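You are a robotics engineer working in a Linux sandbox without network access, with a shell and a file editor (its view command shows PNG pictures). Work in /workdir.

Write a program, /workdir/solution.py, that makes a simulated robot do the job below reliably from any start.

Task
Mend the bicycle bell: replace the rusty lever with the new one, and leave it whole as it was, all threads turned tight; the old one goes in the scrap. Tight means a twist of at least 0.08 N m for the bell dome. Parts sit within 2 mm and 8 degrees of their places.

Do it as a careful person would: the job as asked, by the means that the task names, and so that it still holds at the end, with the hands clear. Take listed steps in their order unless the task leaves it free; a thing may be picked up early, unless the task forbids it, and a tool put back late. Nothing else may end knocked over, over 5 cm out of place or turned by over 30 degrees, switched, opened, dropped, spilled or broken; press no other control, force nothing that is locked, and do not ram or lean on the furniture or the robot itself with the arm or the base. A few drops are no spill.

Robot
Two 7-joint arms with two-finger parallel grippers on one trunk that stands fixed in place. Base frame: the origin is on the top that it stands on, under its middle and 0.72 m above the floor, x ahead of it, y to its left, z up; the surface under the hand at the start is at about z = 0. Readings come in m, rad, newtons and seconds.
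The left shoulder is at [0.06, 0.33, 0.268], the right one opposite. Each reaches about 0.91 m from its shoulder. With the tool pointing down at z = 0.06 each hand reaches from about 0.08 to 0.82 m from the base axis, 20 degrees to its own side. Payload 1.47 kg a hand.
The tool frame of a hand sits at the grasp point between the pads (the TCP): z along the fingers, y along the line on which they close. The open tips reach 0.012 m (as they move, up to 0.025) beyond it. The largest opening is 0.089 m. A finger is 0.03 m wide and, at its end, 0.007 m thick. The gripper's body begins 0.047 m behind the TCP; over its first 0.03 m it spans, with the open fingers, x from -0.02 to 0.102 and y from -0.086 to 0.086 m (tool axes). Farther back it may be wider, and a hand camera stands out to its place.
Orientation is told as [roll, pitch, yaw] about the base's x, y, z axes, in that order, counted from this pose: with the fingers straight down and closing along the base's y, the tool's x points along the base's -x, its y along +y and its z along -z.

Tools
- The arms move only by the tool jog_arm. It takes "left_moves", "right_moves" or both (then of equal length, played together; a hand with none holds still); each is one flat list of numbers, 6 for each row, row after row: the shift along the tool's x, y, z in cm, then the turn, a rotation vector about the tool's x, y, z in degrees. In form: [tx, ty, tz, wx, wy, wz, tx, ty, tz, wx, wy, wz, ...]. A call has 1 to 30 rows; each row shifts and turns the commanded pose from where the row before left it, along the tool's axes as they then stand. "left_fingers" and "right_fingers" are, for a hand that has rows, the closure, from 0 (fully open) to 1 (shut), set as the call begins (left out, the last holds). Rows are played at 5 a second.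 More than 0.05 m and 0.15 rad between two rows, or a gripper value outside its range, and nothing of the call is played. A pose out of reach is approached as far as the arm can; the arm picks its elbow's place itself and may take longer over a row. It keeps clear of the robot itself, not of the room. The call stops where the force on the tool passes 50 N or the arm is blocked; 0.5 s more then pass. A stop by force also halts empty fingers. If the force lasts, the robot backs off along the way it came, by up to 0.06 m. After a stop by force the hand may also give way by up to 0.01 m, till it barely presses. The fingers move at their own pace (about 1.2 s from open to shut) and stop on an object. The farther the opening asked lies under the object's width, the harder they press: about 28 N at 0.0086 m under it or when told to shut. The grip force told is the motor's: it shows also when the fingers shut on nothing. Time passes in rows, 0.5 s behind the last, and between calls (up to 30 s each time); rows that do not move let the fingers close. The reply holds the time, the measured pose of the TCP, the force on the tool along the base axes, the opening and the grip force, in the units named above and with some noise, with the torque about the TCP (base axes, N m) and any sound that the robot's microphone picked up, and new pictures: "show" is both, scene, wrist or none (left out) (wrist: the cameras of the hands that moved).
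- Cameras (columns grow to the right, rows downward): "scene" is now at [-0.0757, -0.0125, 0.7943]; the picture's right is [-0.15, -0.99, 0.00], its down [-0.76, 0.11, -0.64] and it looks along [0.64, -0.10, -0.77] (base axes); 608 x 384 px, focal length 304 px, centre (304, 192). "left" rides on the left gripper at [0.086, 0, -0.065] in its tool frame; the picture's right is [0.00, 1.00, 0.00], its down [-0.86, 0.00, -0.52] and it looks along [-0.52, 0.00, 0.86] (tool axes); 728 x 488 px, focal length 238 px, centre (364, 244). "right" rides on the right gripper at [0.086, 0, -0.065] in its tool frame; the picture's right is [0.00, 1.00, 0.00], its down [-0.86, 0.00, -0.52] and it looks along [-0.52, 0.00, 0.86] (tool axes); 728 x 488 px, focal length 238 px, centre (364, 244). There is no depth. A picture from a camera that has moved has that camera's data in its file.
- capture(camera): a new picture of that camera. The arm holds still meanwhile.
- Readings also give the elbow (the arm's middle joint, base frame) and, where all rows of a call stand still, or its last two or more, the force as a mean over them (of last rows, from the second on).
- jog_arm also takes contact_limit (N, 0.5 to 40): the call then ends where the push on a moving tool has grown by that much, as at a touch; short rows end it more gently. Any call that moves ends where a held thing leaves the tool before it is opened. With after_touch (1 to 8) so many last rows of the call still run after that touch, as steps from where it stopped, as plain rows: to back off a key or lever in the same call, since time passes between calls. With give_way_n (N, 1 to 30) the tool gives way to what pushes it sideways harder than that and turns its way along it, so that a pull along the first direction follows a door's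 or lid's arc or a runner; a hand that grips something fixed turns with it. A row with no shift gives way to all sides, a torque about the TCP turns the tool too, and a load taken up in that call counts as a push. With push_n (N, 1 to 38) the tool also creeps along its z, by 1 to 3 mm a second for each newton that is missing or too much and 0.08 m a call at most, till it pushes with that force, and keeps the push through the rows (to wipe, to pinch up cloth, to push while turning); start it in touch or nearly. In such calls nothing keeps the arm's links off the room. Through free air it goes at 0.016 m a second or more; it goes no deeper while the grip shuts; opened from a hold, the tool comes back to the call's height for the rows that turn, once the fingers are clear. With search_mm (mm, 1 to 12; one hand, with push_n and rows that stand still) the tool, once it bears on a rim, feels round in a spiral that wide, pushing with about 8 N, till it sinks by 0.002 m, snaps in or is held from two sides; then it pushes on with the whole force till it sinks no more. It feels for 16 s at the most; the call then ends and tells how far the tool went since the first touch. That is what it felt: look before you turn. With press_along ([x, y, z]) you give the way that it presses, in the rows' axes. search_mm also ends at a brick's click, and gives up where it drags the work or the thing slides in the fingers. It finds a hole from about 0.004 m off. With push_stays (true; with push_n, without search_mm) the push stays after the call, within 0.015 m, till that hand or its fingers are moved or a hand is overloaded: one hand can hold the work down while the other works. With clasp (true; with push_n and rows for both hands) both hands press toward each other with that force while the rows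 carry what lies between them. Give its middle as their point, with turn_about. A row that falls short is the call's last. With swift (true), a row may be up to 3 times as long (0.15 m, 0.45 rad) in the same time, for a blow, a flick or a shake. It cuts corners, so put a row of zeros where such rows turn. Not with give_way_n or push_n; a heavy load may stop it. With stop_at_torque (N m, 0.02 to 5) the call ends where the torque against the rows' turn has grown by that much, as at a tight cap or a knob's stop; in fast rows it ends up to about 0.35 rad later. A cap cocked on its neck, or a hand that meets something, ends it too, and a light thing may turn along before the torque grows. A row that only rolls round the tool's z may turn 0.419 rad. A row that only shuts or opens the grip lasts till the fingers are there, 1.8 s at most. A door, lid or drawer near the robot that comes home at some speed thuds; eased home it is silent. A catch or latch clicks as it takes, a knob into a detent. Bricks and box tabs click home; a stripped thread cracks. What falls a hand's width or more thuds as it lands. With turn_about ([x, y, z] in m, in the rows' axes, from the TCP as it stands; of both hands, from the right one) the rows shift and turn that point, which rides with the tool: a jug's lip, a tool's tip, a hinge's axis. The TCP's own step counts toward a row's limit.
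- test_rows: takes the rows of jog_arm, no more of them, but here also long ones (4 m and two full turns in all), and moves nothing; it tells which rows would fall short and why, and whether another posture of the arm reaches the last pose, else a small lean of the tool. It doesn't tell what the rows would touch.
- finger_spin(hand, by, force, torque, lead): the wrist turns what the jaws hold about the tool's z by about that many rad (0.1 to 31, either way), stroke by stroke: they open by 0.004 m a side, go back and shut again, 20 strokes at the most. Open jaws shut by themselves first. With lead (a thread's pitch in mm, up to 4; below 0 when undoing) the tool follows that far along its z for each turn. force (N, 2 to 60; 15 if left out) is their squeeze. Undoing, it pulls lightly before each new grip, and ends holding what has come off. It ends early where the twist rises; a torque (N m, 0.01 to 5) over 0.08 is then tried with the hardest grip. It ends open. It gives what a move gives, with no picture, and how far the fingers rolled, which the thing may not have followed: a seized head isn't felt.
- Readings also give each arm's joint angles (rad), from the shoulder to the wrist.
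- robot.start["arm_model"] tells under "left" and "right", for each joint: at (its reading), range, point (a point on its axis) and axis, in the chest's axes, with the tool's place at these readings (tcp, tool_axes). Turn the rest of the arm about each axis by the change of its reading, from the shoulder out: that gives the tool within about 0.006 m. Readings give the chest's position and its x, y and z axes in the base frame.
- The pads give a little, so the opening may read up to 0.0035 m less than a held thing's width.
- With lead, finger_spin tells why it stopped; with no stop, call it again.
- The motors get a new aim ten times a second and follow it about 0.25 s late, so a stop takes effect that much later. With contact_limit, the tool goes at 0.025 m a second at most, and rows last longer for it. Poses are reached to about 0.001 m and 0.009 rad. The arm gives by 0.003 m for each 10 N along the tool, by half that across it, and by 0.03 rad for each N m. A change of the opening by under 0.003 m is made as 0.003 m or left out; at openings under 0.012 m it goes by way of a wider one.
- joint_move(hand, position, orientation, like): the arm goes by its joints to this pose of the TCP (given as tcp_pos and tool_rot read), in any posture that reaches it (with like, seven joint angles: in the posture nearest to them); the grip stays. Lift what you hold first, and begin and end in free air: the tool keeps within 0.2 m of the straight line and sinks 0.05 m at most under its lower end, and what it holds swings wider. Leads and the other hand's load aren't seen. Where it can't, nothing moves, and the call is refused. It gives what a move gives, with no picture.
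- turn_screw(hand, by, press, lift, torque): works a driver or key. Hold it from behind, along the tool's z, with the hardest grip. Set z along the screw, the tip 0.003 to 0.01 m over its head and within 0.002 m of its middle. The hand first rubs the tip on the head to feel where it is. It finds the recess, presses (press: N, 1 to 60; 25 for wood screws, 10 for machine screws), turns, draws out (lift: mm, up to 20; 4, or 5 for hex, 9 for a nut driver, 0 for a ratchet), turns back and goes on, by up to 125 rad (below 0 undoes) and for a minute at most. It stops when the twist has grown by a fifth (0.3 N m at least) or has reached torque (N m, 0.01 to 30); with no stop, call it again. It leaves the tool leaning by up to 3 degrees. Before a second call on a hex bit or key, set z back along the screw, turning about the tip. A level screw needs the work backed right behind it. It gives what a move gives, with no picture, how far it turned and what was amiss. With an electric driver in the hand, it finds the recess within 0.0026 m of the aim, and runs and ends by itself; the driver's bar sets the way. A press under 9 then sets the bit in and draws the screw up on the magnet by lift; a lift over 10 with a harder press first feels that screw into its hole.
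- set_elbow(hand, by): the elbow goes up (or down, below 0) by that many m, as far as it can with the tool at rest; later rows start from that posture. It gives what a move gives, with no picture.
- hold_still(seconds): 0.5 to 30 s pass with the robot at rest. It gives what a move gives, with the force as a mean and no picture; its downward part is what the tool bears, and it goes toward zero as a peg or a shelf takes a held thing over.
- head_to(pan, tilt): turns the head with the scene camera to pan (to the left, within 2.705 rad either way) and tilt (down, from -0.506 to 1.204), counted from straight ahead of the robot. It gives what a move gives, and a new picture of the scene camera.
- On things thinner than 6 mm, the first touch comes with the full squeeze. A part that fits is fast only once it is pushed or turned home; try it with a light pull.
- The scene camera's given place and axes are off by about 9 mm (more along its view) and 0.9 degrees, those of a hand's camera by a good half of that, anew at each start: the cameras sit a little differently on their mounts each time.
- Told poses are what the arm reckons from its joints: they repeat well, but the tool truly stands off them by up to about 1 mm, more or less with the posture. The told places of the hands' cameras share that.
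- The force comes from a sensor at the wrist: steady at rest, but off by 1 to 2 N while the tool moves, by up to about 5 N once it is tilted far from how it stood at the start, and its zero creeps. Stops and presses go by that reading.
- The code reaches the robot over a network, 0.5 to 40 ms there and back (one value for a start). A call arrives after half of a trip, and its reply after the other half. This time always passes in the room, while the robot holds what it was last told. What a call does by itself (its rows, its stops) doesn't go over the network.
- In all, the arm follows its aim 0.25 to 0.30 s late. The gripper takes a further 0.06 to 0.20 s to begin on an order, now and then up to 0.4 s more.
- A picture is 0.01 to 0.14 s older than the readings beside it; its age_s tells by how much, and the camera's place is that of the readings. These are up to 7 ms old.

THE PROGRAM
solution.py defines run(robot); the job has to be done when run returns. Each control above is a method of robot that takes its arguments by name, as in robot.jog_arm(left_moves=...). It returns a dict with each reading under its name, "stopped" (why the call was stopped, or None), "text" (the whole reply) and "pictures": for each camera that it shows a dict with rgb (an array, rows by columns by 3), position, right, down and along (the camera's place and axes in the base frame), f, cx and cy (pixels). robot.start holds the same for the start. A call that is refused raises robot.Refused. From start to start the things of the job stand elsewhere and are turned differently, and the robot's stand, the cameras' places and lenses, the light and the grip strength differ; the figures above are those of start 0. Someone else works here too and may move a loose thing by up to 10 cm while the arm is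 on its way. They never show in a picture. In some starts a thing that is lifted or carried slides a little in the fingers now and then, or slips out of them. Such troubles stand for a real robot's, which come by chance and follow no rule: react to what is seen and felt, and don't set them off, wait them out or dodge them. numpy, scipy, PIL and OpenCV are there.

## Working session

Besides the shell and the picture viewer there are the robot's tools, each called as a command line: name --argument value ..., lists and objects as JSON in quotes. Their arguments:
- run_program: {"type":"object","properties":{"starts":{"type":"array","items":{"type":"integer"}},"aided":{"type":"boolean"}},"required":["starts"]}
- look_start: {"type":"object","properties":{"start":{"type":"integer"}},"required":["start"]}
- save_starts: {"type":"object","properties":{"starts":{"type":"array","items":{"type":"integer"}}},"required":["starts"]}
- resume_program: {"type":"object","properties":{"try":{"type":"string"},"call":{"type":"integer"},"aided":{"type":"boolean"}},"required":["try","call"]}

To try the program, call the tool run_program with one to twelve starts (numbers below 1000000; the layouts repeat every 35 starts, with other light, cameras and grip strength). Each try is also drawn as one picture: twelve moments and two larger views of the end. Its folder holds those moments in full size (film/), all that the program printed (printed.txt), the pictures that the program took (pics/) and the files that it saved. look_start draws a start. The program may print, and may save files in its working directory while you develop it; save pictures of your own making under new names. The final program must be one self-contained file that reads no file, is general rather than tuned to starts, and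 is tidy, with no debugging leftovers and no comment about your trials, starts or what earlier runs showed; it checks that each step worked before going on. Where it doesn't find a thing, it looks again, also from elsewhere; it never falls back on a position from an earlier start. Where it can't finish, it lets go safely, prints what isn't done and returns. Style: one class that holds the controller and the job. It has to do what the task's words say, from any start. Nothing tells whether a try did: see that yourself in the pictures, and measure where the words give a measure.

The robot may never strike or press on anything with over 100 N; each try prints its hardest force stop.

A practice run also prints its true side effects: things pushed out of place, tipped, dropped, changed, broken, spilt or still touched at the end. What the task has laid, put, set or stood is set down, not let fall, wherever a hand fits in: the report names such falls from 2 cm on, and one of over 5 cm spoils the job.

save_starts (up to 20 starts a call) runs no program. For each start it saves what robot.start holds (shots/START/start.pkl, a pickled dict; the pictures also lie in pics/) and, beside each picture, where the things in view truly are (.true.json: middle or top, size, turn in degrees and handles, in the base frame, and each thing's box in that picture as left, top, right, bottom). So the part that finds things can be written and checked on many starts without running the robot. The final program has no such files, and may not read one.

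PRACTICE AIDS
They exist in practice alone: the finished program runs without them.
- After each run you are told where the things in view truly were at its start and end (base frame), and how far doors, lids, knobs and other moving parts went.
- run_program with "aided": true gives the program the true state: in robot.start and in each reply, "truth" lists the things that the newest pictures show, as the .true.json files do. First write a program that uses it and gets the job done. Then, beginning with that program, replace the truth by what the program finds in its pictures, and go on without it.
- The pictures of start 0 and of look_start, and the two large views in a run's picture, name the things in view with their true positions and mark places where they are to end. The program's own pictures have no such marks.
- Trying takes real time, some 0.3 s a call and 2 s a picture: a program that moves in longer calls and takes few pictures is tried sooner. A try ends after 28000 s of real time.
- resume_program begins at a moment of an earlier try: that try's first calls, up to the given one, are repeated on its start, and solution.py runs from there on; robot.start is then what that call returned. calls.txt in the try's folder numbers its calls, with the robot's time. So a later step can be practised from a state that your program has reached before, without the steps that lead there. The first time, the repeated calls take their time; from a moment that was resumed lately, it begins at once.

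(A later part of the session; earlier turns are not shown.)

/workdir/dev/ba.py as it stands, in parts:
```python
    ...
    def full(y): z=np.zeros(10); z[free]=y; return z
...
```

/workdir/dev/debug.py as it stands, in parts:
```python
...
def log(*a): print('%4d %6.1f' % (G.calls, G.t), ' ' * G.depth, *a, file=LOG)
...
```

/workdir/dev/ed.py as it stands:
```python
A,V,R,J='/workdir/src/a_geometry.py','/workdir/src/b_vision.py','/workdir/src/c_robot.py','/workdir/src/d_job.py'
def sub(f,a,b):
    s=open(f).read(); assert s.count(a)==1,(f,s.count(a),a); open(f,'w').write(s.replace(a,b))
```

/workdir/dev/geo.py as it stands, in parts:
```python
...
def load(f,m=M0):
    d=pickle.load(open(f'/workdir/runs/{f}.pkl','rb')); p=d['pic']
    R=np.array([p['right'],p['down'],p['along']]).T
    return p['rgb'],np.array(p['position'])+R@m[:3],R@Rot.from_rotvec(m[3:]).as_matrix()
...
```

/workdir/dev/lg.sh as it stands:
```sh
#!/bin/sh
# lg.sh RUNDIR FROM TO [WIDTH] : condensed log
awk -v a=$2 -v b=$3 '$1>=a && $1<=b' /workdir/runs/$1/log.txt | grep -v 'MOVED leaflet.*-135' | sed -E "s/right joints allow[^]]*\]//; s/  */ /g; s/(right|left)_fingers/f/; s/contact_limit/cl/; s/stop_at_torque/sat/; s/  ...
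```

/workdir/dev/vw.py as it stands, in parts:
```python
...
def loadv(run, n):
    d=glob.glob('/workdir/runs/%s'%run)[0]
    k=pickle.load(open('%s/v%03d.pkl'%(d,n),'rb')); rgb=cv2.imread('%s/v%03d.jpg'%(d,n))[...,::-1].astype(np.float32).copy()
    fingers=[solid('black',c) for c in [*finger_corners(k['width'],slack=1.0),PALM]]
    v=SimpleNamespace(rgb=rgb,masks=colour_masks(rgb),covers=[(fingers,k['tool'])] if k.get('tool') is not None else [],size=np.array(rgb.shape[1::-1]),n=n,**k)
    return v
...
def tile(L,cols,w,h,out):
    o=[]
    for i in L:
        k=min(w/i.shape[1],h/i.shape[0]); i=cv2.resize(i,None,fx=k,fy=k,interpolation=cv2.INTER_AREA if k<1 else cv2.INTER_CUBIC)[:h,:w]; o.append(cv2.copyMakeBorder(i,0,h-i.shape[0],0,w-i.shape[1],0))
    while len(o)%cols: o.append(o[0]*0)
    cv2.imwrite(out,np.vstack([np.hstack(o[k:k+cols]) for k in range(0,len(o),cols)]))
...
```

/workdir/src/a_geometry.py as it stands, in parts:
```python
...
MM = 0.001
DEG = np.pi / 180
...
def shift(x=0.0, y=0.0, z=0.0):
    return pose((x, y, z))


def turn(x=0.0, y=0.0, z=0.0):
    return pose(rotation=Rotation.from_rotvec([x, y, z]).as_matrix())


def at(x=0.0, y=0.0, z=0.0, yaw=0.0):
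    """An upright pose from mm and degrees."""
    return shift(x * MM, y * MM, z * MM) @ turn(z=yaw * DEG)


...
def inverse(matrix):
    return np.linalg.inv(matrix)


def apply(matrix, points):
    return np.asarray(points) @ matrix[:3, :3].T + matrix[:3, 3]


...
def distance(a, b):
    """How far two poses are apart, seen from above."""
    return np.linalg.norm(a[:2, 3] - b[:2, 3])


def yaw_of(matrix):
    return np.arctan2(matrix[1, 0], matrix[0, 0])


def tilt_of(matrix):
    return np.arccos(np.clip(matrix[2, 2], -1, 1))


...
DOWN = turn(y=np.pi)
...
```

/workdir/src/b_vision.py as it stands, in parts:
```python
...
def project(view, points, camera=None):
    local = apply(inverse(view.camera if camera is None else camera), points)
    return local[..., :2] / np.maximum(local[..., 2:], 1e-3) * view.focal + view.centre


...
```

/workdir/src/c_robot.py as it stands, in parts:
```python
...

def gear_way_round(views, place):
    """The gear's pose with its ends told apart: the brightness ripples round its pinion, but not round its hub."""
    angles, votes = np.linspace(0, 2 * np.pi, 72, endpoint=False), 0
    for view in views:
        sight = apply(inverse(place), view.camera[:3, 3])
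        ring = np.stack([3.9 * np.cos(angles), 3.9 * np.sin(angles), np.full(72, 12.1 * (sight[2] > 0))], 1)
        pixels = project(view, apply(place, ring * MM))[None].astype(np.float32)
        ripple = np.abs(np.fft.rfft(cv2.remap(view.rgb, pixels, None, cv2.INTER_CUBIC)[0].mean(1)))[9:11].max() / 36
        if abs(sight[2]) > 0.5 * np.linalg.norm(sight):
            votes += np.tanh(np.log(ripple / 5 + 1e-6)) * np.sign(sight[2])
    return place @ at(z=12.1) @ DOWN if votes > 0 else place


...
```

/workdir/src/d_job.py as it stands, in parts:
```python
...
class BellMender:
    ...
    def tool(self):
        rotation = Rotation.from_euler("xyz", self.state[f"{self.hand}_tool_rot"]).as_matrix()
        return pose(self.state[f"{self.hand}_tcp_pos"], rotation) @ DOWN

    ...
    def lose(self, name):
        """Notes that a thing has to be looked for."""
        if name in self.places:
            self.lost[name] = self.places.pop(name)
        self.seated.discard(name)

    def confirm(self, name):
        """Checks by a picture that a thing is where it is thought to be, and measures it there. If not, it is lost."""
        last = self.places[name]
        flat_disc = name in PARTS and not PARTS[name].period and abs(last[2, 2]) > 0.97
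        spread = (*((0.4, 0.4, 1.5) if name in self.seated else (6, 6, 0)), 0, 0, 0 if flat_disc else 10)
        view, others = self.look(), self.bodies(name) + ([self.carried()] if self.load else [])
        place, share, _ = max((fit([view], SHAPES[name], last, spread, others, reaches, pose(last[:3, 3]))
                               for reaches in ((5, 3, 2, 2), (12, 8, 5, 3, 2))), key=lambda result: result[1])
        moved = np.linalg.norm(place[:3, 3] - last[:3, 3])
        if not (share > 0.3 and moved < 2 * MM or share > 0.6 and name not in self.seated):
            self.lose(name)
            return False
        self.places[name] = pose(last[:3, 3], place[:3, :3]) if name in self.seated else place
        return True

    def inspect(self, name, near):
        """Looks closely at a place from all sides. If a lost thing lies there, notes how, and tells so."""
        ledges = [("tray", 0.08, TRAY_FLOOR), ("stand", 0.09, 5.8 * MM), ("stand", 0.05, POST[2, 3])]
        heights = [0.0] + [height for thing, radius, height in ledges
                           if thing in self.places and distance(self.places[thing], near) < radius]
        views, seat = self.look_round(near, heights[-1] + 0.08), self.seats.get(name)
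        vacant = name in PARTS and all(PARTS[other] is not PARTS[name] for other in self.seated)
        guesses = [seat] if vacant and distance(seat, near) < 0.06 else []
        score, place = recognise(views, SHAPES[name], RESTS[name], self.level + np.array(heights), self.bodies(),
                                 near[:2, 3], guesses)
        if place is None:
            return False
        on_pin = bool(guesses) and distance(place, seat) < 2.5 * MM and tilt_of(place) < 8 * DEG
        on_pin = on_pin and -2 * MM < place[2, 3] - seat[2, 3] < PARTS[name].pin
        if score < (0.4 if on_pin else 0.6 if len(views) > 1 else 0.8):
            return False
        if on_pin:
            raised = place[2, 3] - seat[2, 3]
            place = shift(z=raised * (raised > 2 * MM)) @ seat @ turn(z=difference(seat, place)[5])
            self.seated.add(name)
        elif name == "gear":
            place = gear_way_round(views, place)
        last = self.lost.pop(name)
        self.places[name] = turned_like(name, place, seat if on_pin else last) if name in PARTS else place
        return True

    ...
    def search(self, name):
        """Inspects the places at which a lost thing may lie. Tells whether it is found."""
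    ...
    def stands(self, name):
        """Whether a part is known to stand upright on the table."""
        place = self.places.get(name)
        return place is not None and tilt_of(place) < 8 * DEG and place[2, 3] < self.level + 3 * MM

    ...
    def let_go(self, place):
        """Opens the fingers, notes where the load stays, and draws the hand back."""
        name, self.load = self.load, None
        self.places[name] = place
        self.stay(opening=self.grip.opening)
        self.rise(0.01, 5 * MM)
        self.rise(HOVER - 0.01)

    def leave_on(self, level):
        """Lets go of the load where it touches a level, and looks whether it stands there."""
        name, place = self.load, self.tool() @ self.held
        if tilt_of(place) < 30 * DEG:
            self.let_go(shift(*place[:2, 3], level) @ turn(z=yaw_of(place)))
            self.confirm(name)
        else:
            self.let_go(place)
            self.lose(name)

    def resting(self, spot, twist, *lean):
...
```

```bash
cd /workdir; sh dev/lg.sh 040_start70 95 215 | grep -v " ~ \| fit .*share 0.[0-5]" | grep -E "gear|GEAR|RAISE" | cut -c1-170 | awk 'NR<90'; ls runs/040_start70 | grep -v "^v[0-9]\|^m[0-9]"; tail -5 runs/040_start70/printed.txt
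```

```text
 122 186.2 SET_ASIDE gear
 122 186.2 TAKE gear
 122 186.2 REACH_SEAT gear
 124 188.4 CONFIRM gear
 125 188.4 fit gear v15 share 0.82 (564.8 -73.2 66.7 y164.0 t0.0) moved [0.3 -0.0 1.3 0.0 0.0 -0.0] TRUE [0.565, -0.073, 0.072] y0.0 t0
 125 188.4 fit gear v15 share 0.84 (564.8 -73.2 66.6 y164.0 t0.0) moved [0.3 0.0 1.2 0.0 0.0 -0.0] TRUE [0.565, -0.073, 0.072] y0.0 t0
 125 188.4 CLOSE_ON gear
 138 204.2 MOVED double gear [0.425, -0.022, 0.044] 16.0 7 -> [0.427, -0.017, 0.006] -36.0 180
 140 207.4 CONFIRM gear
 141 207.4 fit gear v18 share 0.80 (427.3 -17.2 -0.6 y177.8 t0.0) moved [-7.6 -3.3 0.0 0.0 0.0 0.0] TRUE [0.427, -0.017, 0.006] y-36.0 t180
 179 260.6 INSTALL gear
 179 260.6 TAKE gear
 179 260.6 PICK gear
 181 264.8 CONFIRM gear
 182 264.8 fit gear v26 share 0.73 (427.4 -17.6 -0.6 y177.8 t0.0) moved [-0.1 0.5 0.0 0.0 0.0 0.0] TRUE [0.427, -0.017, 0.006] y-36.0 t180
 182 264.8 fit gear v26 share 0.76 (427.5 -17.7 -0.6 y177.8 t0.0) moved [-0.1 0.5 0.0 0.0 0.0 0.0] TRUE [0.427, -0.017, 0.006] y-36.0 t180
 182 264.8 CLOSE_ON gear
 187 270.0 fit gear v27 share 0.61 (428.3 -18.1 43.5 y177.7 t6.9) moved [-1.8 -0.1 0.7 -0.1 13.9 0.0] TRUE [0.426, -0.018, 0.051] y-36.0 t180
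 187 270.0 fit gear v27 share 0.67 (427.4 -18.2 44.5 y177.7 t0.2) moved [-0.2 0.0 -0.0 -0.0 0.2 0.0] TRUE [0.426, -0.018, 0.051] y-36.0 t180
 187 270.0 fit gear v27 share 0.67 (427.4 -18.2 44.5 y177.7 t0.2) moved [-3.1 0.1 -0.0 -0.0 0.2 0.0] TRUE [0.426, -0.018, 0.051] y-36.0 t180
 190 273.1 fit gear v28 share 0.60 (566.2 -72.8 99.9 y163.9 t2.7) moved [-0.6 -0.2 0.2 -0.1 3.0 -0.0] TRUE [0.565, -0.073, 0.107] y-50.0 t179
 190 273.1 fit gear v28 share 0.64 (565.4 -72.6 99.1 y163.9 t0.1) moved [-0.5 -0.1 1.0 -0.1 7.2 0.0] TRUE [0.565, -0.073, 0.107] y-50.0 t179
 190 273.1 fit gear v28 share 0.64 (565.5 -72.6 99.2 y163.9 t2.0) moved [0.9 -0.2 2.0 -0.0 -4.7 -0.0] TRUE [0.565, -0.073, 0.107] y-50.0 t179
 190 273.1 fit gear v28 share 0.67 (565.4 -72.6 99.2 y163.9 t0.5) moved [-1.3 -0.2 1.6 -0.1 14.8 0.0] TRUE [0.565, -0.073, 0.107] y-50.0 t179
 190 273.1 fit gear v28 share 0.69 (565.8 -72.6 99.7 y163.9 t0.3) moved [-0.1 -0.3 -0.0 -0.0 0.6 0.0] TRUE [0.565, -0.073, 0.107] y-50.0 t179
 190 273.1 fit gear v28 share 0.62 (565.9 -72.5 99.7 y163.9 t0.2) moved [2.8 -0.4 -0.0 0.0 0.4 0.0] TRUE [0.565, -0.073, 0.107] y-50.0 t179
 190 273.1 fit gear v28 share 0.69 (565.7 -72.8 99.7 y163.9 t0.1) moved [-3.1 -0.1 -0.1 -0.0 0.3 0.0] TRUE [0.565, -0.073, 0.107] y-50.0 t179
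 190 273.1 SLIP_ON gear
 196 284.3 CONFIRM gear
 197 284.3 fit gear v29 share 0.79 (565.1 -72.9 65.5 y164.0 t0.0) moved [0.1 -0.3 0.1 0.0 0.0 -0.0] TRUE [0.565, -0.073, 0.072] y-51.0 t180
 197 284.3 fit gear v29 share 0.77 (565.1 -72.9 65.5 y164.0 t0.0) moved [0.1 -0.4 0.1 0.0 0.0 -0.0] TRUE [0.565, -0.073, 0.072] y-51.0 t180
 203 291.2 RAISE close_on the fingers did not get hold of the striker
 203 291.2 RAISE pick the fingers did not get hold of the striker
 203 291.2 RAISE take the fingers did not get hold of the striker
 203 291.2 RAISE install the fingers did not get hold of the striker
calls.txt
film
film.png
log.txt
pics
printed.txt
solution.py
Mishap: the fingers did not get hold of the striker.
The bell is mended and the rusty lever is in the scrap.
```

```bash
cd /workdir; sh dev/lg.sh 040_start70 126 142 | grep -v " ~ " | cut -c1-190; grep -l "double gear.*1[78][0-9]$" runs/0[34]*/log.txt; for f in runs/03[5-9]*/log.txt runs/040*/log.txt; do echo $f $(grep "fit gear" $f | tail -1 | sed 's/.*TRUE//'); done | awk '{print $1,$5,$6}' | sed 's/runs.//; s/.log.txt//' | tr '\n' ';'
```

```text
 126 189.5 . r 2 {f: 0.66} (569.2 -74.9 124.8 y164.0 t0.1) F [0.5 0.3 0.1] Tz 0.0 w30.8 
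 127 191.3 . r 6 {cl: 4} (568.4 -74.0 94.6 y164.0 t0.1) F [0.3 0.3 -0.1] Tz 0.0 w30.8 
 128 192.4 . r 1 {f: 0.89} (568.4 -74.0 94.7 y164.0 t0.1) F [0.1 0.1 0.1] Tz 0.0 w19.2 
 129 194.4 . r 7 {cl: 10} (568.8 -73.7 130.2 y164.0 t0.1) F [0.4 0. -0.1] Tz 0.0 w18.8 TRUE [0.565, -0.073, 0.11] y1.0 t0
 129 194.4 LAY_DOWN
 129 194.4 REACH_SPOT
 131 197.0 . r 10 (423.0 -19.9 64.0 y177.9 t0.3) F [0. 0.5 -0.1] Tz 0.0 w18.4 TRUE [0.419, -0.02, 0.065] y16.0 t0
 132 197.0 look v16
 132 197.0 HAS_SLID
 132 197.0 fit gear v16 share 0.34 (419.3 -20.5 33.5 y178.0 t4.6) moved [0.1 0.9 -1.2 -0.1 -4.4 0.0] TRUE [0.419, -0.02, 0.067] y16.0 t0
 132 197.0 fit gear v16 share 0.33 (420.1 -19.5 30.6 y177.9 t3.3) moved [-0.6 -0.1 -0.1 -0.1 3.5 -0.0] TRUE [0.419, -0.02, 0.067] y16.0 t0
 132 197.0 fit gear v16 share 0.26 (418.3 -19.4 32.3 y177.9 t10.8) moved [0.2 -0.1 -0.9 -0.0 -3.6 -0.0] TRUE [0.419, -0.02, 0.067] y16.0 t0
 132 197.0 fit gear v16 share 0.46 (420.5 -18.3 31.9 y177.8 t6.8) moved [0.0 -1.4 -0.4 0.1 -0.0 -0.1] TRUE [0.419, -0.02, 0.067] y16.0 t0
 132 197.0 fit gear v16 share 0.24 (418.0 -19.4 32.4 y178.0 t13.2) moved [-0.5 -0.1 -0.4 -0.0 2.0 -0.0] TRUE [0.419, -0.02, 0.067] y16.0 t0
 132 197.0 fit gear v16 share 0.40 (423.0 -19.9 31.0 y177.8 t21.8) moved [-1.4 0.2 -0.4 -0.1 7.0 0.0] TRUE [0.419, -0.02, 0.067] y16.0 t0
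 132 197.0 fit gear v16 share 0.17 (416.8 -19.5 32.4 y178.0 t22.0) moved [0.1 0.0 0.6 -0.0 2.3 0.0] TRUE [0.419, -0.02, 0.067] y16.0 t0
 132 197.0 fit gear v16 share 0.40 (422.3 -20.0 30.1 y177.8 t22.5) moved [0.0 0.3 1.3 -0.2 -1.3 0.0] TRUE [0.419, -0.02, 0.067] y16.0 t0
 132 197.0 slid by [-1.0 -1.4 -2.8 0.1 7.0 -0.1] TRUE [0.419, -0.02, 0.067] y16.0 t0
 132 197.0 -> has_slid True
 132 197.0 REACH_SPOT
 134 199.0 . r 4 (426.1 -21.6 65.9 y177.9 t7.2) F [0.4 0.3 0.] Tz 0.01 w16.8 TRUE [0.425, -0.022, 0.084] y16.0 t7
 135 199.0 look v17
 135 199.0 HAS_SLID
 135 199.0 fit gear v17 share 0.05 (419.9 -20.0 32.1 y177.8 t1.7) moved [-0.2 -0.0 -2.3 0.0 -1.4 -0.0] TRUE [0.425, -0.022, 0.084] y16.0 t7
 135 199.0 fit gear v17 share 0.25 (420.1 -19.8 28.3 y177.8 t1.8) moved [-0.9 -0.3 -2.1 0.0 2.2 -0.0] TRUE [0.425, -0.022, 0.084] y16.0 t7
 135 199.0 fit gear v17 share 0.08 (418.6 -19.8 31.9 y177.8 t6.7) moved [-0.4 -0.2 -1.0 0.0 0.7 -0.0] TRUE [0.425, -0.022, 0.084] y16.0 t7
 135 199.0 fit gear v17 share 0.18 (422.1 -18.8 29.6 y177.7 t11.0) moved [-1.1 -1.3 -2.6 -0.2 4.3 -0.1] TRUE [0.425, -0.022, 0.084] y16.0 t7
 135 199.0 fit gear v17 share 0.22 (417.9 -19.7 30.1 y177.8 t12.4) moved [-1.7 -0.3 -2.2 -0.0 2.9 -0.0] TRUE [0.425, -0.022, 0.084] y16.0 t7
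 135 199.0 fit gear v17 share 0.16 (422.9 -18.8 29.8 y177.7 t17.3) moved [-0.5 -1.4 -1.2 -0.2 2.6 -0.1] TRUE [0.425, -0.022, 0.084] y16.0 t7
 135 199.0 fit gear v17 share 0.18 (416.2 -19.7 30.3 y177.7 t21.3) moved [-1.4 -0.2 -1.0 -0.0 3.1 -0.0] TRUE [0.425, -0.022, 0.084] y16.0 t7
 135 199.0 fit gear v17 share 0.23 (422.5 -18.9 29.0 y177.7 t20.4) moved [0.8 -1.2 0.6 -0.2 -3.3 -0.1] TRUE [0.425, -0.022, 0.084] y16.0 t7
 135 199.0 -> has_slid False
 136 201.4 . r 6 {cl: 4} (426.6 -22.0 35.8 y178.5 t6.6) F [0.3 0.3 0.1] Tz 0.0 w16.8 TRUE [0.425, -0.022, 0.054] y17.0 t6
 137 204.2 . r 11 {cl: 2} (426.1 -21.7 25.6 y177.9 t7.2) F [0.3 0.1 0.1] Tz -0.01 w16.8 TRUE [0.425, -0.022, 0.044] y16.0 t7
 137 204.2 LET_GO
 138 204.2 MOVED double gear [0.425, -0.022, 0.044] 16.0 7 -> [0.427, -0.017, 0.006] -36.0 180
 138 205.3 . r 1 {f: 0.66} (426.7 -21.8 26.5 y177.9 t7.1) F [0.1 -0.9 2.6] Tz 0.0 w30.8 
 139 206.2 . r 2 (426.3 -21.6 35.9 y178.0 t7.2) F [0.2 0.1 -0.1] Tz -0.01 w30.8 
 140 207.4 . r 3 (426.5 -21.8 85.1 y177.9 t7.2) F [0.2 0. 0.1] Tz -0.01 w30.8 
 140 207.4 CONFIRM gear
 141 207.4 look v18
 141 207.4 fit gear v18 share 0.17 (419.2 -20.8 -0.6 y177.8 t0.0) moved [0.4 0.6 0.0 0.0 0.0 0.0] TRUE [0.427, -0.017, 0.006] y-36.0 t180
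 141 207.4 fit gear v18 share 0.80 (427.3 -17.2 -0.6 y177.8 t0.0) moved [-7.6 -3.3 0.0 0.0 0.0 0.0] TRUE [0.427, -0.017, 0.006] y-36.0 t180
 141 207.4 -> confirm True
 141 207.4 SCRAP rusty lever
 141 207.4 TAKE rusty lever
 141 207.4 REACH_SEAT rusty lever
runs/034_start5/log.txt
runs/040_start70/log.txt
035_start36 y-89.0 t0;035_start43 y-88.0 t0;035_start44 y-89.0 t0;035_start46 y-88.0 t0;035_start48 y-89.0 t0;035_start49 y-88.0 t0;035_start50 y-87.0 t0;035_start55 y-82.0 t0;035_start56 y-88.0 t0;035_start64 y-89.0 t0;035_start68 y-84.0 t0;035_start69 y-88.0 t0;036_start37 y51.0 t0;036_start40 y1.0 t0;036_start41 y46.0 t0;036_start42 y4.0 t0;036_start47  ;036_start51 y3.0 t0;036_start52 y4.0 t0;036_start53 y1.0 t0;036_start54 y6.0 t0;036_start61 y3.0 t0;036_start62 y48.0 t0;036_start84 y-84.0 t0;037_start47  ;038_start51  ;039_start38 y-86.0 t0;039_start39 y-90.0 t0;039_start45 y1.0 t0;039_start47 y168.0 t0;039_start57 y6.0 t0;039_start58 y4.0 t0;039_start59 y-89.0 t0;039_start60 y-87.0 t0;039_start63 y3.0 t0;039_start65 y-88.0 t0;039_start66 y6.0 t0;039_start67 y3.0 t0;040_start111 y47.0 t0;040_start117 y2.0 t0;040_start119 y-89.0 t0;040_start154 y-89.0 t0;040_start70 y-51.0 t180;040_start76 y60.0 t0;040_start82 y2.0 t0;040_start85 y-88.0 t0;040_start89 y2.0 t0;040_start90 y-89.0 t0;040_start96 y1.0 t0;040_start97 y28.0 t0;
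```

```bash
cd /workdir; cat src/a_geometry.py | sed -n 95,226p; cat dev/vw.py
```

```text
Solid = namedtuple("Solid", "colour corners planes")


def solid(colour, corners, place=np.eye(4)):
    """A convex piece of one colour."""
    corners = apply(place, np.array(corners, float) * MM)
    return Solid(colour, corners, np.unique(ConvexHull(corners).equations.round(7), axis=0))


def box(xs, ys, zs):
    return list(product(xs, ys, zs))


# Applied to the eight corners of a box, this gives points all over it.
FILL = np.array([np.prod(box((1 - a, a), (1 - b, b), (1 - c, c)), axis=1)
                 for a, b, c in product(np.linspace(0, 1, 6), repeat=3)])


def block(xs, ys, zs, bevel):
    """Corners of a box with bevelled edges."""
    inner = [(low + bevel, high - bevel) for low, high in (xs, ys, zs)]
    return box(xs, inner[1], inner[2]) + box(inner[0], ys, inner[2]) + box(inner[0], inner[1], zs)


def lathe(profile, x=0.0, y=0.0):
    """Corners of a body of revolution about an upright axis, from (radius, height) pairs."""
    angles = np.linspace(0, 2 * np.pi, 36 if profile[0][0] > 8 else 20, endpoint=False)
    return [(x + r * np.cos(a), y + r * np.sin(a), z) for r, z in profile for a in angles]


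def disc(radius, bottom, top, x=0.0, y=0.0):
    return lathe([(radius, bottom), (radius, top)], x, y)


def rod(radius, start, end, height):
    """Corners of a level cylinder along x."""
    return [(z, y, x + height) for x, y, z in disc(radius, start, end)]


def corners_of(solids):
    return np.concatenate([piece.corners for piece in solids])


def middle_of(solids, place):
    """Upright axes in the middle of a body."""
    corners = apply(place, corners_of(solids))
    return pose((corners.min(0) + corners.max(0)) / 2)


def bottom_of(solids, place):
    return apply(place, corners_of(solids))[:, 2].min()


def stances(solids, up, level, step=15):
    """The poses, turned by so many degrees each, in which a body rests on a level with one of its directions up."""
    rest = turn(*-lean_of(np.divide(up, np.linalg.norm(up))))
    return [shift(z=level - bottom_of(solids, rest)) @ at(yaw=yaw) @ rest for yaw in range(0, 360, step)]


def entry(piece, origin, rays):
    """How far along each ray a solid begins; infinite where the ray misses it."""
    height = piece.planes[:, :3] @ origin + piece.planes[:, 3]
    slope = rays @ piece.planes[:, :3].T
    reach = -height / np.where(np.abs(slope) < 1e-12, 1e-12, slope)
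    near = np.where(slope < 0, reach, 0).max(1)
    far = np.where(slope >= 0, reach, np.inf).min(1)
    return np.where(near < far, near, np.inf)


def gap(points, solids, place, far=0.1):
    """A lower bound of the distance between some points and a body, told up to far."""
    local, least = apply(inverse(place), points), far
    for piece in solids:
        near = ((local > piece.corners.min(0) - far) & (local < piece.corners.max(0) + far)).all(1)
        least = (local[near] @ piece.planes[:, :3].T + piece.planes[:, 3]).max(1).min(initial=least)
    return least


def lever(pad, top, sides):
    """A lever about its pivot, with the thumb pad along x. Its top may look unlike its sides."""
    pieces = [solid(pad, block((18.2, 36), (-3.45, 3.45), (0, 14), 1.25))]
    for colour, arm, hub in ((sides, (0, 2.45), (0, 6.05)), (top, (2.45, 2.5), (6.05, 6.1))):
        pieces += [solid(colour, disc(4.95, *hub)), solid(colour, box((0, 20), (-3.5, 3.5), arm)),
                   solid(colour, box((0,), (-3, 3), arm) + box((22.3,), (-4.7, 4.7), arm), at(yaw=135))]
    return pieces + [solid("steel", disc(2.1, 6.1, 6.15))]


def pin(height, place):
    return solid("chrome", lathe([(2, 0), (2, height - 1), (1.1, height)]), place)


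# The places of the parts in the stand.
POST, PIVOT, AXLE = at(z=66), at(-9.06, -17.13, 66, -110), at(15.28, -3.18, 66, 164)
CAP = at(z=71.3, yaw=-110)

DOME = lathe([(29, 0), (29, 10), (27.5, 13.9), (22, 20.5), (12, 24.8), (2, 25.3)])
RACK = [solid("red", box((-68, 68), (-34, 34), (0, 5.8))),
        solid("red", box((-63.5, -48.7), (-16.6, 16.6), (3, 53.8))),
        solid("red", box((48.7, 63.5), (-16.6, 16.6), (3, 53.8))),
        solid("steel", rod(11.1, -81, 64, 38.7)),
        solid("black", rod(15, 64, 150, 38.7))]
BASE = [solid("steel", disc(28.25, -0.5, 0), POST),
        solid("steel", box((0, 22.9), (-10.4, 10.4), (-0.5, 0)), PIVOT),
        pin(25.1, POST), pin(8, PIVOT), pin(10.4, AXLE)]
TRAY_WALLS = [box((55,), (-43, 43), (0, 24)) + box((52,), (-48, 48), (0, 24)),
              box((-48, 48), (50,), (0, 24)) + box((-53, 53), (47,), (0, 24))]

# The first solid of each thing has the colour by which it is looked for.
SHAPES = {
    "stand": RACK + BASE,
    "bell": [solid("gold", DOME, CAP), *RACK, *BASE],
    "dome": [solid("gold", DOME)],
    "striker": [solid("black", box((-21.9, 21.9), (-4.95, 4.95), (13.6, 16.4))),
                solid("gold", disc(5.6, 16.7, 18.35, 16.1)),
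                solid("gold", disc(5.6, 16.7, 18.35, -16.1)),
                solid("black", disc(5.6, 13.6, 17.3)),
                solid("hole", disc(2.1, 17.3, 17.35)),
                solid("black", disc(4.9, 0, 13.6))],
    "gear": [solid("cream", disc(10.6, 6, 8.5)),
             solid("cream", disc(4.45, 0, 12.1)),
             solid("hole", disc(2.1, 12.1, 12.15)),
             solid("hole", disc(2.1, -0.05, 0))],
    "rusty lever": lever("rust", "rust", "rust"),
    "new lever": lever("blue", "chrome", "steel"),
    "tray": [solid("gold", box((-55, 55), (-43, 43), (0, 4)) + box((-48, 48), (-50, 50), (0, 4))),
             *(solid("gold", wall, at(yaw=yaw)) for wall, yaw in product(TRAY_WALLS, (0, 180)))],
    "leaflet": [solid("cream", FILL @ (box((-210, 210), (-97, 97), (4,)) + box((-210, 210), (55, 65), (265,))))],
}

# Room that is kept round the thin post, which could pass between the points that stand for the hand.
GUARD = [solid("steel", disc(10, 66, 91))]
import sys, pickle, glob, os
src=''.join(open('/workdir/src/%s.py'%n).read() for n in ('a_geometry','b_vision','c_robot'))
exec(src, globals())
def loadv(run, n):
    d=glob.glob('/workdir/runs/%s'%run)[0]
    k=pickle.load(open('%s/v%03d.pkl'%(d,n),'rb')); rgb=cv2.imread('%s/v%03d.jpg'%(d,n))[...,::-1].astype(np.float32).copy()
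    fingers=[solid('black',c) for c in [*finger_corners(k['width'],slack=1.0),PALM]]
    v=SimpleNamespace(rgb=rgb,masks=colour_masks(rgb),covers=[(fingers,k['tool'])] if k.get('tool') is not None else [],size=np.array(rgb.shape[1::-1]),n=n,**k)
    return v
def bodies(v, without=None): return [(SHAPES[n],p) for n,p in v.places.items() if n != without]
def draw(v,items,s=6,pad=14,others=(),lines=True,box_=None):
    A=[]; P=[]
    for so,T in items:
        P.append(project(v,apply(T,corners_of(so))))
        if lines: A.append(project(v,apply(T,outline(v,so,T,list(others))[0])))
    P=np.concatenate(P); x0,y0=np.maximum(P.min(0)-pad,0).astype(int); x1,y1=(P.max(0)+pad).astype(int)
    if box_ is not None: x0,y0,x1,y1=box_
    im=cv2.resize(v.rgb[y0:y1,x0:x1,::-1].astype('uint8'),None,fx=s,fy=s,interpolation=cv2.INTER_CUBIC)
    for a in A:
        for x,y in (a-[x0,y0]+.5)*s-.5: cv2.circle(im,(int(round(x)),int(round(y))),1,(255,0,255),-1)
    return im
def tile(L,cols,w,h,out):
    o=[]
    for i in L:
        k=min(w/i.shape[1],h/i.shape[0]); i=cv2.resize(i,None,fx=k,fy=k,interpolation=cv2.INTER_AREA if k<1 else cv2.INTER_CUBIC)[:h,:w]; o.append(cv2.copyMakeBorder(i,0,h-i.shape[0],0,w-i.shape[1],0))
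    while len(o)%cols: o.append(o[0]*0)
    cv2.imwrite(out,np.vstack([np.hstack(o[k:k+cols]) for k in range(0,len(o),cols)]))
def P(m):
    tilt=np.degrees(np.arccos(np.clip(abs(m[2,2]),-1,1)))
    return '(%.1f %.1f %.1f y%.1f t%.1f)'%(*(m[:3,3]*1000),np.degrees(yaw_of(m if m[2,2]>0 else m@DOWN)),tilt)
def N(v): return '['+' '.join('%5.1f'%x for x in np.array(v)*np.repeat([1000,1/DEG],3))+']'
M0=nudge(np.array([4.06,2.35,-1.61,.458,.089,.382])*np.repeat([MM,DEG],3))
def loadold(f,h='right'):
    k=pickle.load(open(f'/workdir/runs/{f}.pkl','rb')); l=k['last']
    tool=pose(l[h+'_tcp_pos'],Rotation.from_euler('xyz',l[h+'_tool_rot']).as_matrix())@DOWN
    v=view_of(k['pic'],tool,inverse(tool)@camera_of(k['pic'])@M0,[([solid('black',c) for c in finger_corners(l[h+'_grip_width'],slack=1.0)],tool)]); v.tool=tool; v.n=f; return v
```

```bash
cd /workdir; python3 - <<'EOF'
exec(open('/workdir/dev/vw.py').read())
L=[]
for n in (15,16,17,18):
    v=loadv('040_start70',n); L.append(v.rgb[150:420,230:500,::-1].astype('uint8'))
for r in ('040_start82','040_start96'):
  for f in sorted(glob.glob('/workdir/runs/%s/v*.pkl'%r)):
    k=pickle.load(open(f,'rb'))
    if k['load']=='gear':
        v=loadv(r,int(f[-7:-4])); L.append(v.rgb[150:420,230:500,::-1].astype('uint8')); break
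tile(L,3,480,480,'/workdir/view/g70.png')
EOF
grep -n "double gear.*1[78][0-9]$" runs/034_start5/log.txt | cut -c1-200; grep -h "TRUE" runs/03[5-9]*/log.txt runs/040*/log.txt | grep " \. " | grep -E "w1[5-9]\.[0-9]" | sed -E 's/.* \(([-0-9.]+) ([-0-9.]+) ([-0-9.]+) y.* w([0-9.]+) .*TRUE \[[-0-9.]+, [-0-9.]+, ([-0-9.]+)\].*/\3 \4 \5/' | awk 'NF==3{printf "%d\n", $3*1000-$1}' | sort -n | uniq -c
```

```text
1338:1136 1432.2    MOVED double gear [0.576, -0.07, 0.105] 9.0 0 -> [0.698, 0.032, 0.006] -179.0 179
1506:1271 1621.3        MOVED double gear [0.508, -0.064, 0.105] -77.0 0 -> [0.535, 0.041, 0.006] -40.0 180
     12 -25
     56 -24
    235 -23
    115 -22
      2 -21
      1 -20
      1 1
      3 18
```

View /workdir/view/g70.png

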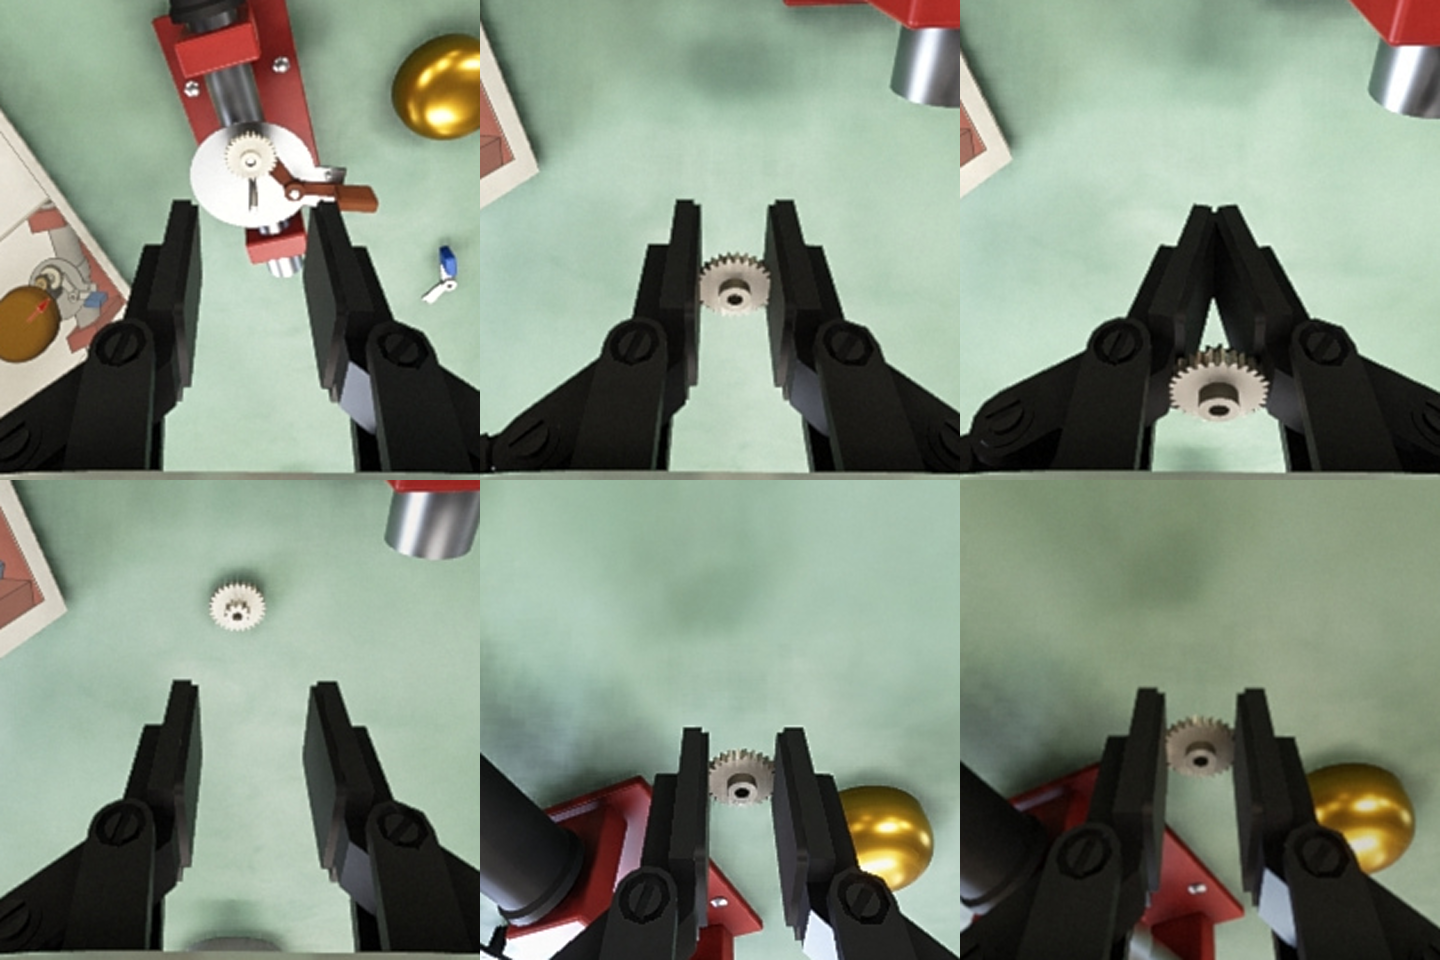

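```bash
cd /workdir; cat > dev/t_ripple.py <<'EOF'
exec(open('/workdir/dev/vw.py').read())
import re,collections
def ripple(view,place):
    angles=np.linspace(0,2*np.pi,72,endpoint=False)
    sight = apply(inverse(place), view.camera[:3, 3])
    ring = np.stack([3.9 * np.cos(angles), 3.9 * np.sin(angles), np.full(72, 12.1 * (sight[2] > 0))], 1)
    pixels = project(view, apply(place, ring * MM))[None].astype(np.float32)
    return np.abs(np.fft.rfft(cv2.remap(view.rgb, pixels, None, cv2.INTER_CUBIC)[0].mean(1)))[9:11].max() / 36, np.linalg.norm(sight)
out=collections.defaultdict(list)
for f in sorted(glob.glob('/workdir/runs/0[234]*_start*/log.txt')):
    run=f.split('/')[3]; L=open(f).read().split('\n')
    for i,l in enumerate(L):
        if l.strip().endswith('CONFIRM gear'):
            ms=[re.search(r'fit gear v(\d+) share ([\d.]+) \(([-\d.]+) ([-\d.]+) ([-\d.]+) y([-\d.]+) t([\d.]+)\).*TRUE.* t(\d+)',x) for x in L[i+1:i+5]]
            ms=[m for m in ms if m]
            if not ms: continue
            m=max(ms,key=lambda m:float(m[2]))
            if float(m[2])<.4 or float(m[7])>5 or 5<int(m[8])<175: continue
            try: v=loadv(run,int(m[1]))
            except Exception: continue
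            p=at(float(m[3]),float(m[4]),float(m[5]),float(m[6])); old=v.places['gear']
            if old[2,2]<0: p=p@DOWN
            r,d=ripple(v,p); out[('seat' if 'gear' in v.seated else 'table',int(m[8])>90)].append((round(r,1),round(d*1000),run,v.n))
for k,v in out.items():
    v.sort(); print(k,len(v),np.percentile([x[0] for x in v],[0,10,50,90,99,100])); print('   ',v[:8] if k[1] else v[-8:])
EOF
python3 dev/t_ripple.py
```

```text
('seat', False) 108 [0.1        0.40000001 0.89999998 1.70000005 2.39300009 4.        ]
    [(np.float32(1.9), 179, '035_start56', 16), (np.float32(2.1), 168, '040_start111', 15), (np.float32(2.1), 172, '040_start117', 27), (np.float32(2.1), 176, '035_start49', 38), (np.float32(2.2), 174, '040_start119', 30), (np.float32(2.3), 173, '035_start36', 31), (np.float32(2.4), 183, '035_start55', 15), (np.float32(4.0), 181, '035_start55', 31)]
('table', False) 118 [0.1        0.30000001 0.60000002 1.20000005 3.52600009 9.69999981]
    [(np.float32(1.5), 162, '035_start36', 28), (np.float32(1.5), 177, '035_start49', 24), (np.float32(1.5), 180, '039_start47', 17), (np.float32(1.7), 166, '040_start117', 24), (np.float32(1.7), 171, '035_start69', 28), (np.float32(1.7), 174, '027_start7', 267), (np.float32(3.9), 184, '035_start69', 17), (np.float32(9.7), 148, '034_start5', 274)]
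('table', True) 5 [ 7.80000019 11.32000027 19.70000076 22.31999969 22.93199997 23.        ]
    [(np.float32(7.8), 148, '034_start5', 258), (np.float32(16.6), 173, '040_start70', 18), (np.float32(19.7), 130, '027_start7', 285), (np.float32(21.3), 131, '027_start7', 255), (np.float32(23.0), 171, '040_start70', 26)]
('seat', True) 1 [19.60000038 19.60000038 19.60000038 19.60000038 19.60000038 19.60000038]
    [(np.float32(19.6), 180, '040_start70', 29)]
```

```bash
cd /workdir; cat > /tmp/e3.py <<'EOF'
exec(open('/workdir/dev/ed.py').read())
sub(R,'''def gear_way_round(views, place):
    """The gear's pose with its ends told apart: the brightness ripples round its pinion, but not round its hub."""''','''def gear_is_reversed(views, place):
    """Whether the gear's ends are mixed up in a pose: the brightness ripples round its pinion, not round its hub."""''')
sub(R,'''    return place @ at(z=12.1) @ DOWN if votes > 0 else place
''','''    return votes > 0
''')
sub(J,'''        elif name == "gear":
            place = gear_way_round(views, place)
''','''        elif name == "gear" and gear_is_reversed(views, place):
            place = place @ at(z=12.1) @ DOWN
''')
sub(J,'''        if not (share > 0.3 and moved < 2 * MM or share > 0.6 and name not in self.seated):
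''','''        flipped = name == "gear" and self.stands(name) and gear_is_reversed([view], place)
        if flipped or not (share > 0.3 and moved < 2 * MM or share > 0.6 and name not in self.seated):
''')
sub(J,'''        """Lets go of the load where it touches a level, and looks whether it stands there."""
        name, place = self.load, self.tool() @ self.held
        if tilt_of(place) < 30 * DEG:
            self.let_go(shift(*place[:2, 3], level) @ turn(z=yaw_of(place)))
            self.confirm(name)
        else:
            self.let_go(place)
            self.lose(name)
''','''        """Lets go of the load where it touches a level. It counts as lost unless it is seen to stand right there."""
        name, place = self.load, self.tool() @ self.held
        upright = tilt_of(place) < 30 * DEG
        self.let_go(shift(*place[:2, 3], level) @ turn(z=yaw_of(place)) if upright else place)
        if not (upright and self.confirm(name) and distance(self.places[name], place) < 4 * MM):
            self.lose(name)
''')
EOF
python3 /tmp/e3.py; awk 'length>120{print FILENAME": "FNR}' src/*.py; grep -n "gear_way_round" -r src dev/*.py | head; python3 - <<'EOF'
import re,glob,collections,numpy as np
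out=collections.defaultdict(list)
for f in sorted(glob.glob('/workdir/runs/0[34][0569]_start*/log.txt')):
    L=open(f).read().split('\n'); run=f.split('/')[3]
    for i,l in enumerate(L):
        if l.strip().endswith('LET_GO'):
            for j in range(i+1,min(i+10,len(L)-4)):
                if 'CONFIRM' in L[j]:
                    ms=[re.search(r'fit (.*) v\d+ share ([\d.]+) \(([-\d.]+) ([-\d.]+) ([-\d.]+).*moved \[([-\d.]+) ([-\d.]+)',x) for x in L[j+1:j+5]]
                    ms=[m for m in ms if m]; m=max(ms,key=lambda m:float(m[2]))
                    if float(m[5])<20: out[m[1]].append((round(np.hypot(float(m[6]),float(m[7])),1).item(),float(m[2]),run,L[j].split()[0]))
                    break
for k,v in out.items():
    v.sort(); print(k,len(v),np.percentile([x[0] for x in v],[50,90]),v[-5:], 'low share',sorted(x[1] for x in v)[:5])
EOF
```

```text
dome 49 [0.6  0.92] [(1.0, 0.91, '036_start41', '102'), (1.0, 0.99, '040_start70', '105'), (1.1, 0.98, '039_start38', '100'), (1.2, 0.98, '035_start36', '106'), (8.6, 1.0, '035_start49', '144')] low share [0.9, 0.91, 0.91, 0.93, 0.94]
striker 55 [0.4 0.9] [(1.0, 0.88, '040_start89', '399'), (1.0, 0.98, '035_start43', '120'), (1.0, 0.98, '035_start49', '290'), (1.5, 0.99, '039_start65', '125'), (3.5, 0.88, '036_start84', '391')] low share [0.83, 0.84, 0.86, 0.88, 0.88]
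gear 47 [1.  1.5] [(1.5, 0.96, '039_start39', '134'), (1.6, 0.94, '035_start43', '139'), (1.7, 0.95, '036_start54', '137'), (1.7, 0.96, '039_start65', '141'), (8.3, 0.8, '040_start70', '140')] low share [0.8, 0.8, 0.83, 0.84, 0.85]
rusty lever 47 [0.8  2.84] [(2.9, 0.97, '036_start51', '149'), (3.4, 0.93, '036_start40', '153'), (3.4, 0.97, '036_start52', '148'), (3.5, 0.97, '039_start66', '153'), (3.6, 0.96, '040_start82', '149')] low share [0.87, 0.87, 0.9, 0.9, 0.91]
new lever 22 [0.5  4.21] [(1.1, 0.79, '035_start68', '177'), (1.6, 0.92, '040_start89', '521'), (4.5, 0.39, '035_start43', '178'), (7.8, 0.93, '040_start85', '167'), (8.7, 0.94, '036_start62', '209')] low share [0.39, 0.75, 0.79, 0.82, 0.84]
```

```bash
cd /workdir; sed -i 's/distance(self.places\[name\], place) < 4 \* MM):/distance(self.places[name], place) < 5 * MM):/' src/d_job.py; grep -n "< 5 \* MM):" src/d_job.py; sh dev/lg.sh 040_start85 150 172 | grep -v " ~ \| fit .*share 0.[0-3]" | cut -c1-170 | head -70
```

```text
550:        if not (upright and self.confirm(name) and distance(self.places[name], place) < 5 * MM):
 150 217.5 . r 3 (291.4 -541.4 96.5 y98.6 t5.9) F [0. -0.2 0.5] Tz -0.01 w18.0 
 150 217.5 CONFIRM rusty lever
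 151 217.5 look v19
 151 217.5 fit rusty lever v19 share 0.94 (295.4 -568.0 4.4 y98.5 t0.0) moved [-0.6 1.0 0.0 0.0 0.0 -0.5] TRUE [0.288, -0.559, 0.011] y-151.0 t0
 151 217.5 fit rusty lever v19 share 0.95 (295.4 -568.0 4.4 y98.5 t0.0) moved [-0.6 1.0 0.0 0.0 0.0 -0.5] TRUE [0.288, -0.559, 0.011] y-151.0 t0
 151 217.5 -> confirm True
 151 217.5 INSTALL new lever
 151 217.5 TAKE new lever
 151 217.5 PICK new lever
 151 217.5 -> pick False
 151 217.5 FETCH new lever
 151 217.5 PICK new lever
 153 220.8 . r 9 {f: 0.25} (320.7 -328.8 126.7 y128.2 t2.6) F [0. 0. 0.2] Tz 0.0 w66.4 
 154 223.0 . r 8 {f: 0.25} (247.5 -212.6 69.0 y149.9 t0.2) F [0.1 -0.2 0.2] Tz -0.01 w66.4 
 154 223.0 CONFIRM new lever
 155 223.0 look v20
 155 223.0 fit new lever v20 share 0.85 (246.3 -201.6 0.4 y-117.5 t0.0) moved [-0.9 0.1 0.0 0.0 0.0 0.2] TRUE [0.248, -0.213, 0.007] y-7.0 t0
 155 223.0 fit new lever v20 share 0.84 (246.3 -201.6 0.4 y-117.5 t0.0) moved [-0.9 0.1 0.0 0.0 0.0 0.2] TRUE [0.248, -0.213, 0.007] y-7.0 t0
 155 223.0 -> confirm True
 155 223.0 CLOSE_ON new lever
 156 224.0 . r 1 {f: 0.25} (248.0 -212.3 53.6 y150.3 t0.3) F [0. -0.5 0.1] Tz -0.01 w66.4 
 157 225.9 . r 7 {cl: 4} (248.0 -211.9 22.9 y150.3 t0.3) F [0.2 -0.1 0.2] Tz 0.02 w66.4 
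 158 225.9 MOVED new lever [0.248, -0.213, 0.007] -7.0 0 -> [0.248, -0.21, 0.008] -11.0 2
 158 227.6 . r 1 {f: 1.0} (244.0 -214.4 26.9 y149.8 t0.5) F [-13.1 -8.8 20.6] Tz -0.26 w40.4 
 159 228.8 . r 3 (247.7 -212.2 67.6 y150.3 t0.4) F [-0.1 -0.2 -0.2] Tz 0.0 w40.8 TRUE [0.252, -0.207, 0.048] y-10.0 t2
 159 228.8 -> pick True
 159 228.8 LAY_DOWN
 159 228.8 REACH_SPOT
 161 230.4 . r 5 (277.8 -138.2 62.4 y158.9 t0.4) F [0. -0.3 -0.2] Tz 0.01 w40.8 TRUE [0.282, -0.133, 0.043] y-2.0 t2
 162 230.4 look v21
 162 230.4 HAS_SLID
 162 230.4 -> has_slid False
 163 233.3 . r 7 {cl: 4} (277.3 -139.2 32.1 y158.8 t0.3) F [0.1 -0.5 0.1] Tz 0.0 w40.8 TRUE [0.28, -0.134, 0.013] y-2.0 t2
 164 235.5 . r 12 {cl: 2} (277.1 -139.1 27.6 y158.9 t0.3) F [-0.2 -0.6 0.5] Tz 0.01 w40.8 STOP 8  TRUE [0.28, -0.134, 0.008] y-2.0 t2
 164 235.5 LET_GO
 165 236.8 . r 1 {f: 0.25} (277.1 -139.1 27.6 y158.9 t0.3) F [0. -0.2 0.] Tz 0.0 w66.8 
 166 238.0 . r 3 (277.2 -139.0 37.6 y158.8 t0.3) F [-0.1 -0.5 -0.1] Tz -0.01 w66.8 
 167 239.1 . r 3 (276.8 -139.4 87.9 y158.9 t0.3) F [0. -0.3 -0.1] Tz 0.01 w66.8 
 167 239.1 CONFIRM new lever
 168 239.1 look v22
 168 239.1 fit new lever v22 share 0.43 (276.5 -128.5 0.4 y-112.5 t0.0) moved [-1.5 0.0 0.0 0.0 0.0 -4.1] TRUE [0.281, -0.133, 0.007] y-1.0 t0
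 168 239.1 fit new lever v22 share 0.93 (278.5 -122.5 0.4 y-111.7 t0.0) moved [-7.8 0.1 0.0 0.0 0.0 -3.3] TRUE [0.281, -0.133, 0.007] y-1.0 t0
 168 239.1 -> confirm True
 168 239.1 PICK new lever
 170 242.4 . r 8 {f: 0.8} (273.9 -141.2 87.2 y-156.4 t3.2) F [-0.1 0. -0.2] Tz -0.01 w18.0 
 171 244.6 . r 8 {f: 0.8} (269.8 -143.9 77.1 y-111.8 t6.1) F [0. -0.4 0.1] Tz 0.0 w18.0 
 171 244.6 CONFIRM new lever
 172 244.6 look v23
 172 244.6 fit new lever v23 share 0.82 (278.4 -123.0 0.4 y-111.5 t0.0) moved [0.4 0.1 0.0 0.0 0.0 0.2] TRUE [0.281, -0.133, 0.007] y-1.0 t0
 172 244.6 fit new lever v23 share 0.83 (278.4 -123.0 0.4 y-111.4 t0.0) moved [0.5 0.1 0.0 0.0 0.0 0.3] TRUE [0.281, -0.133, 0.007] y-1.0 t0
 172 244.6 -> confirm True
 172 244.6 CLOSE_ON new lever
```

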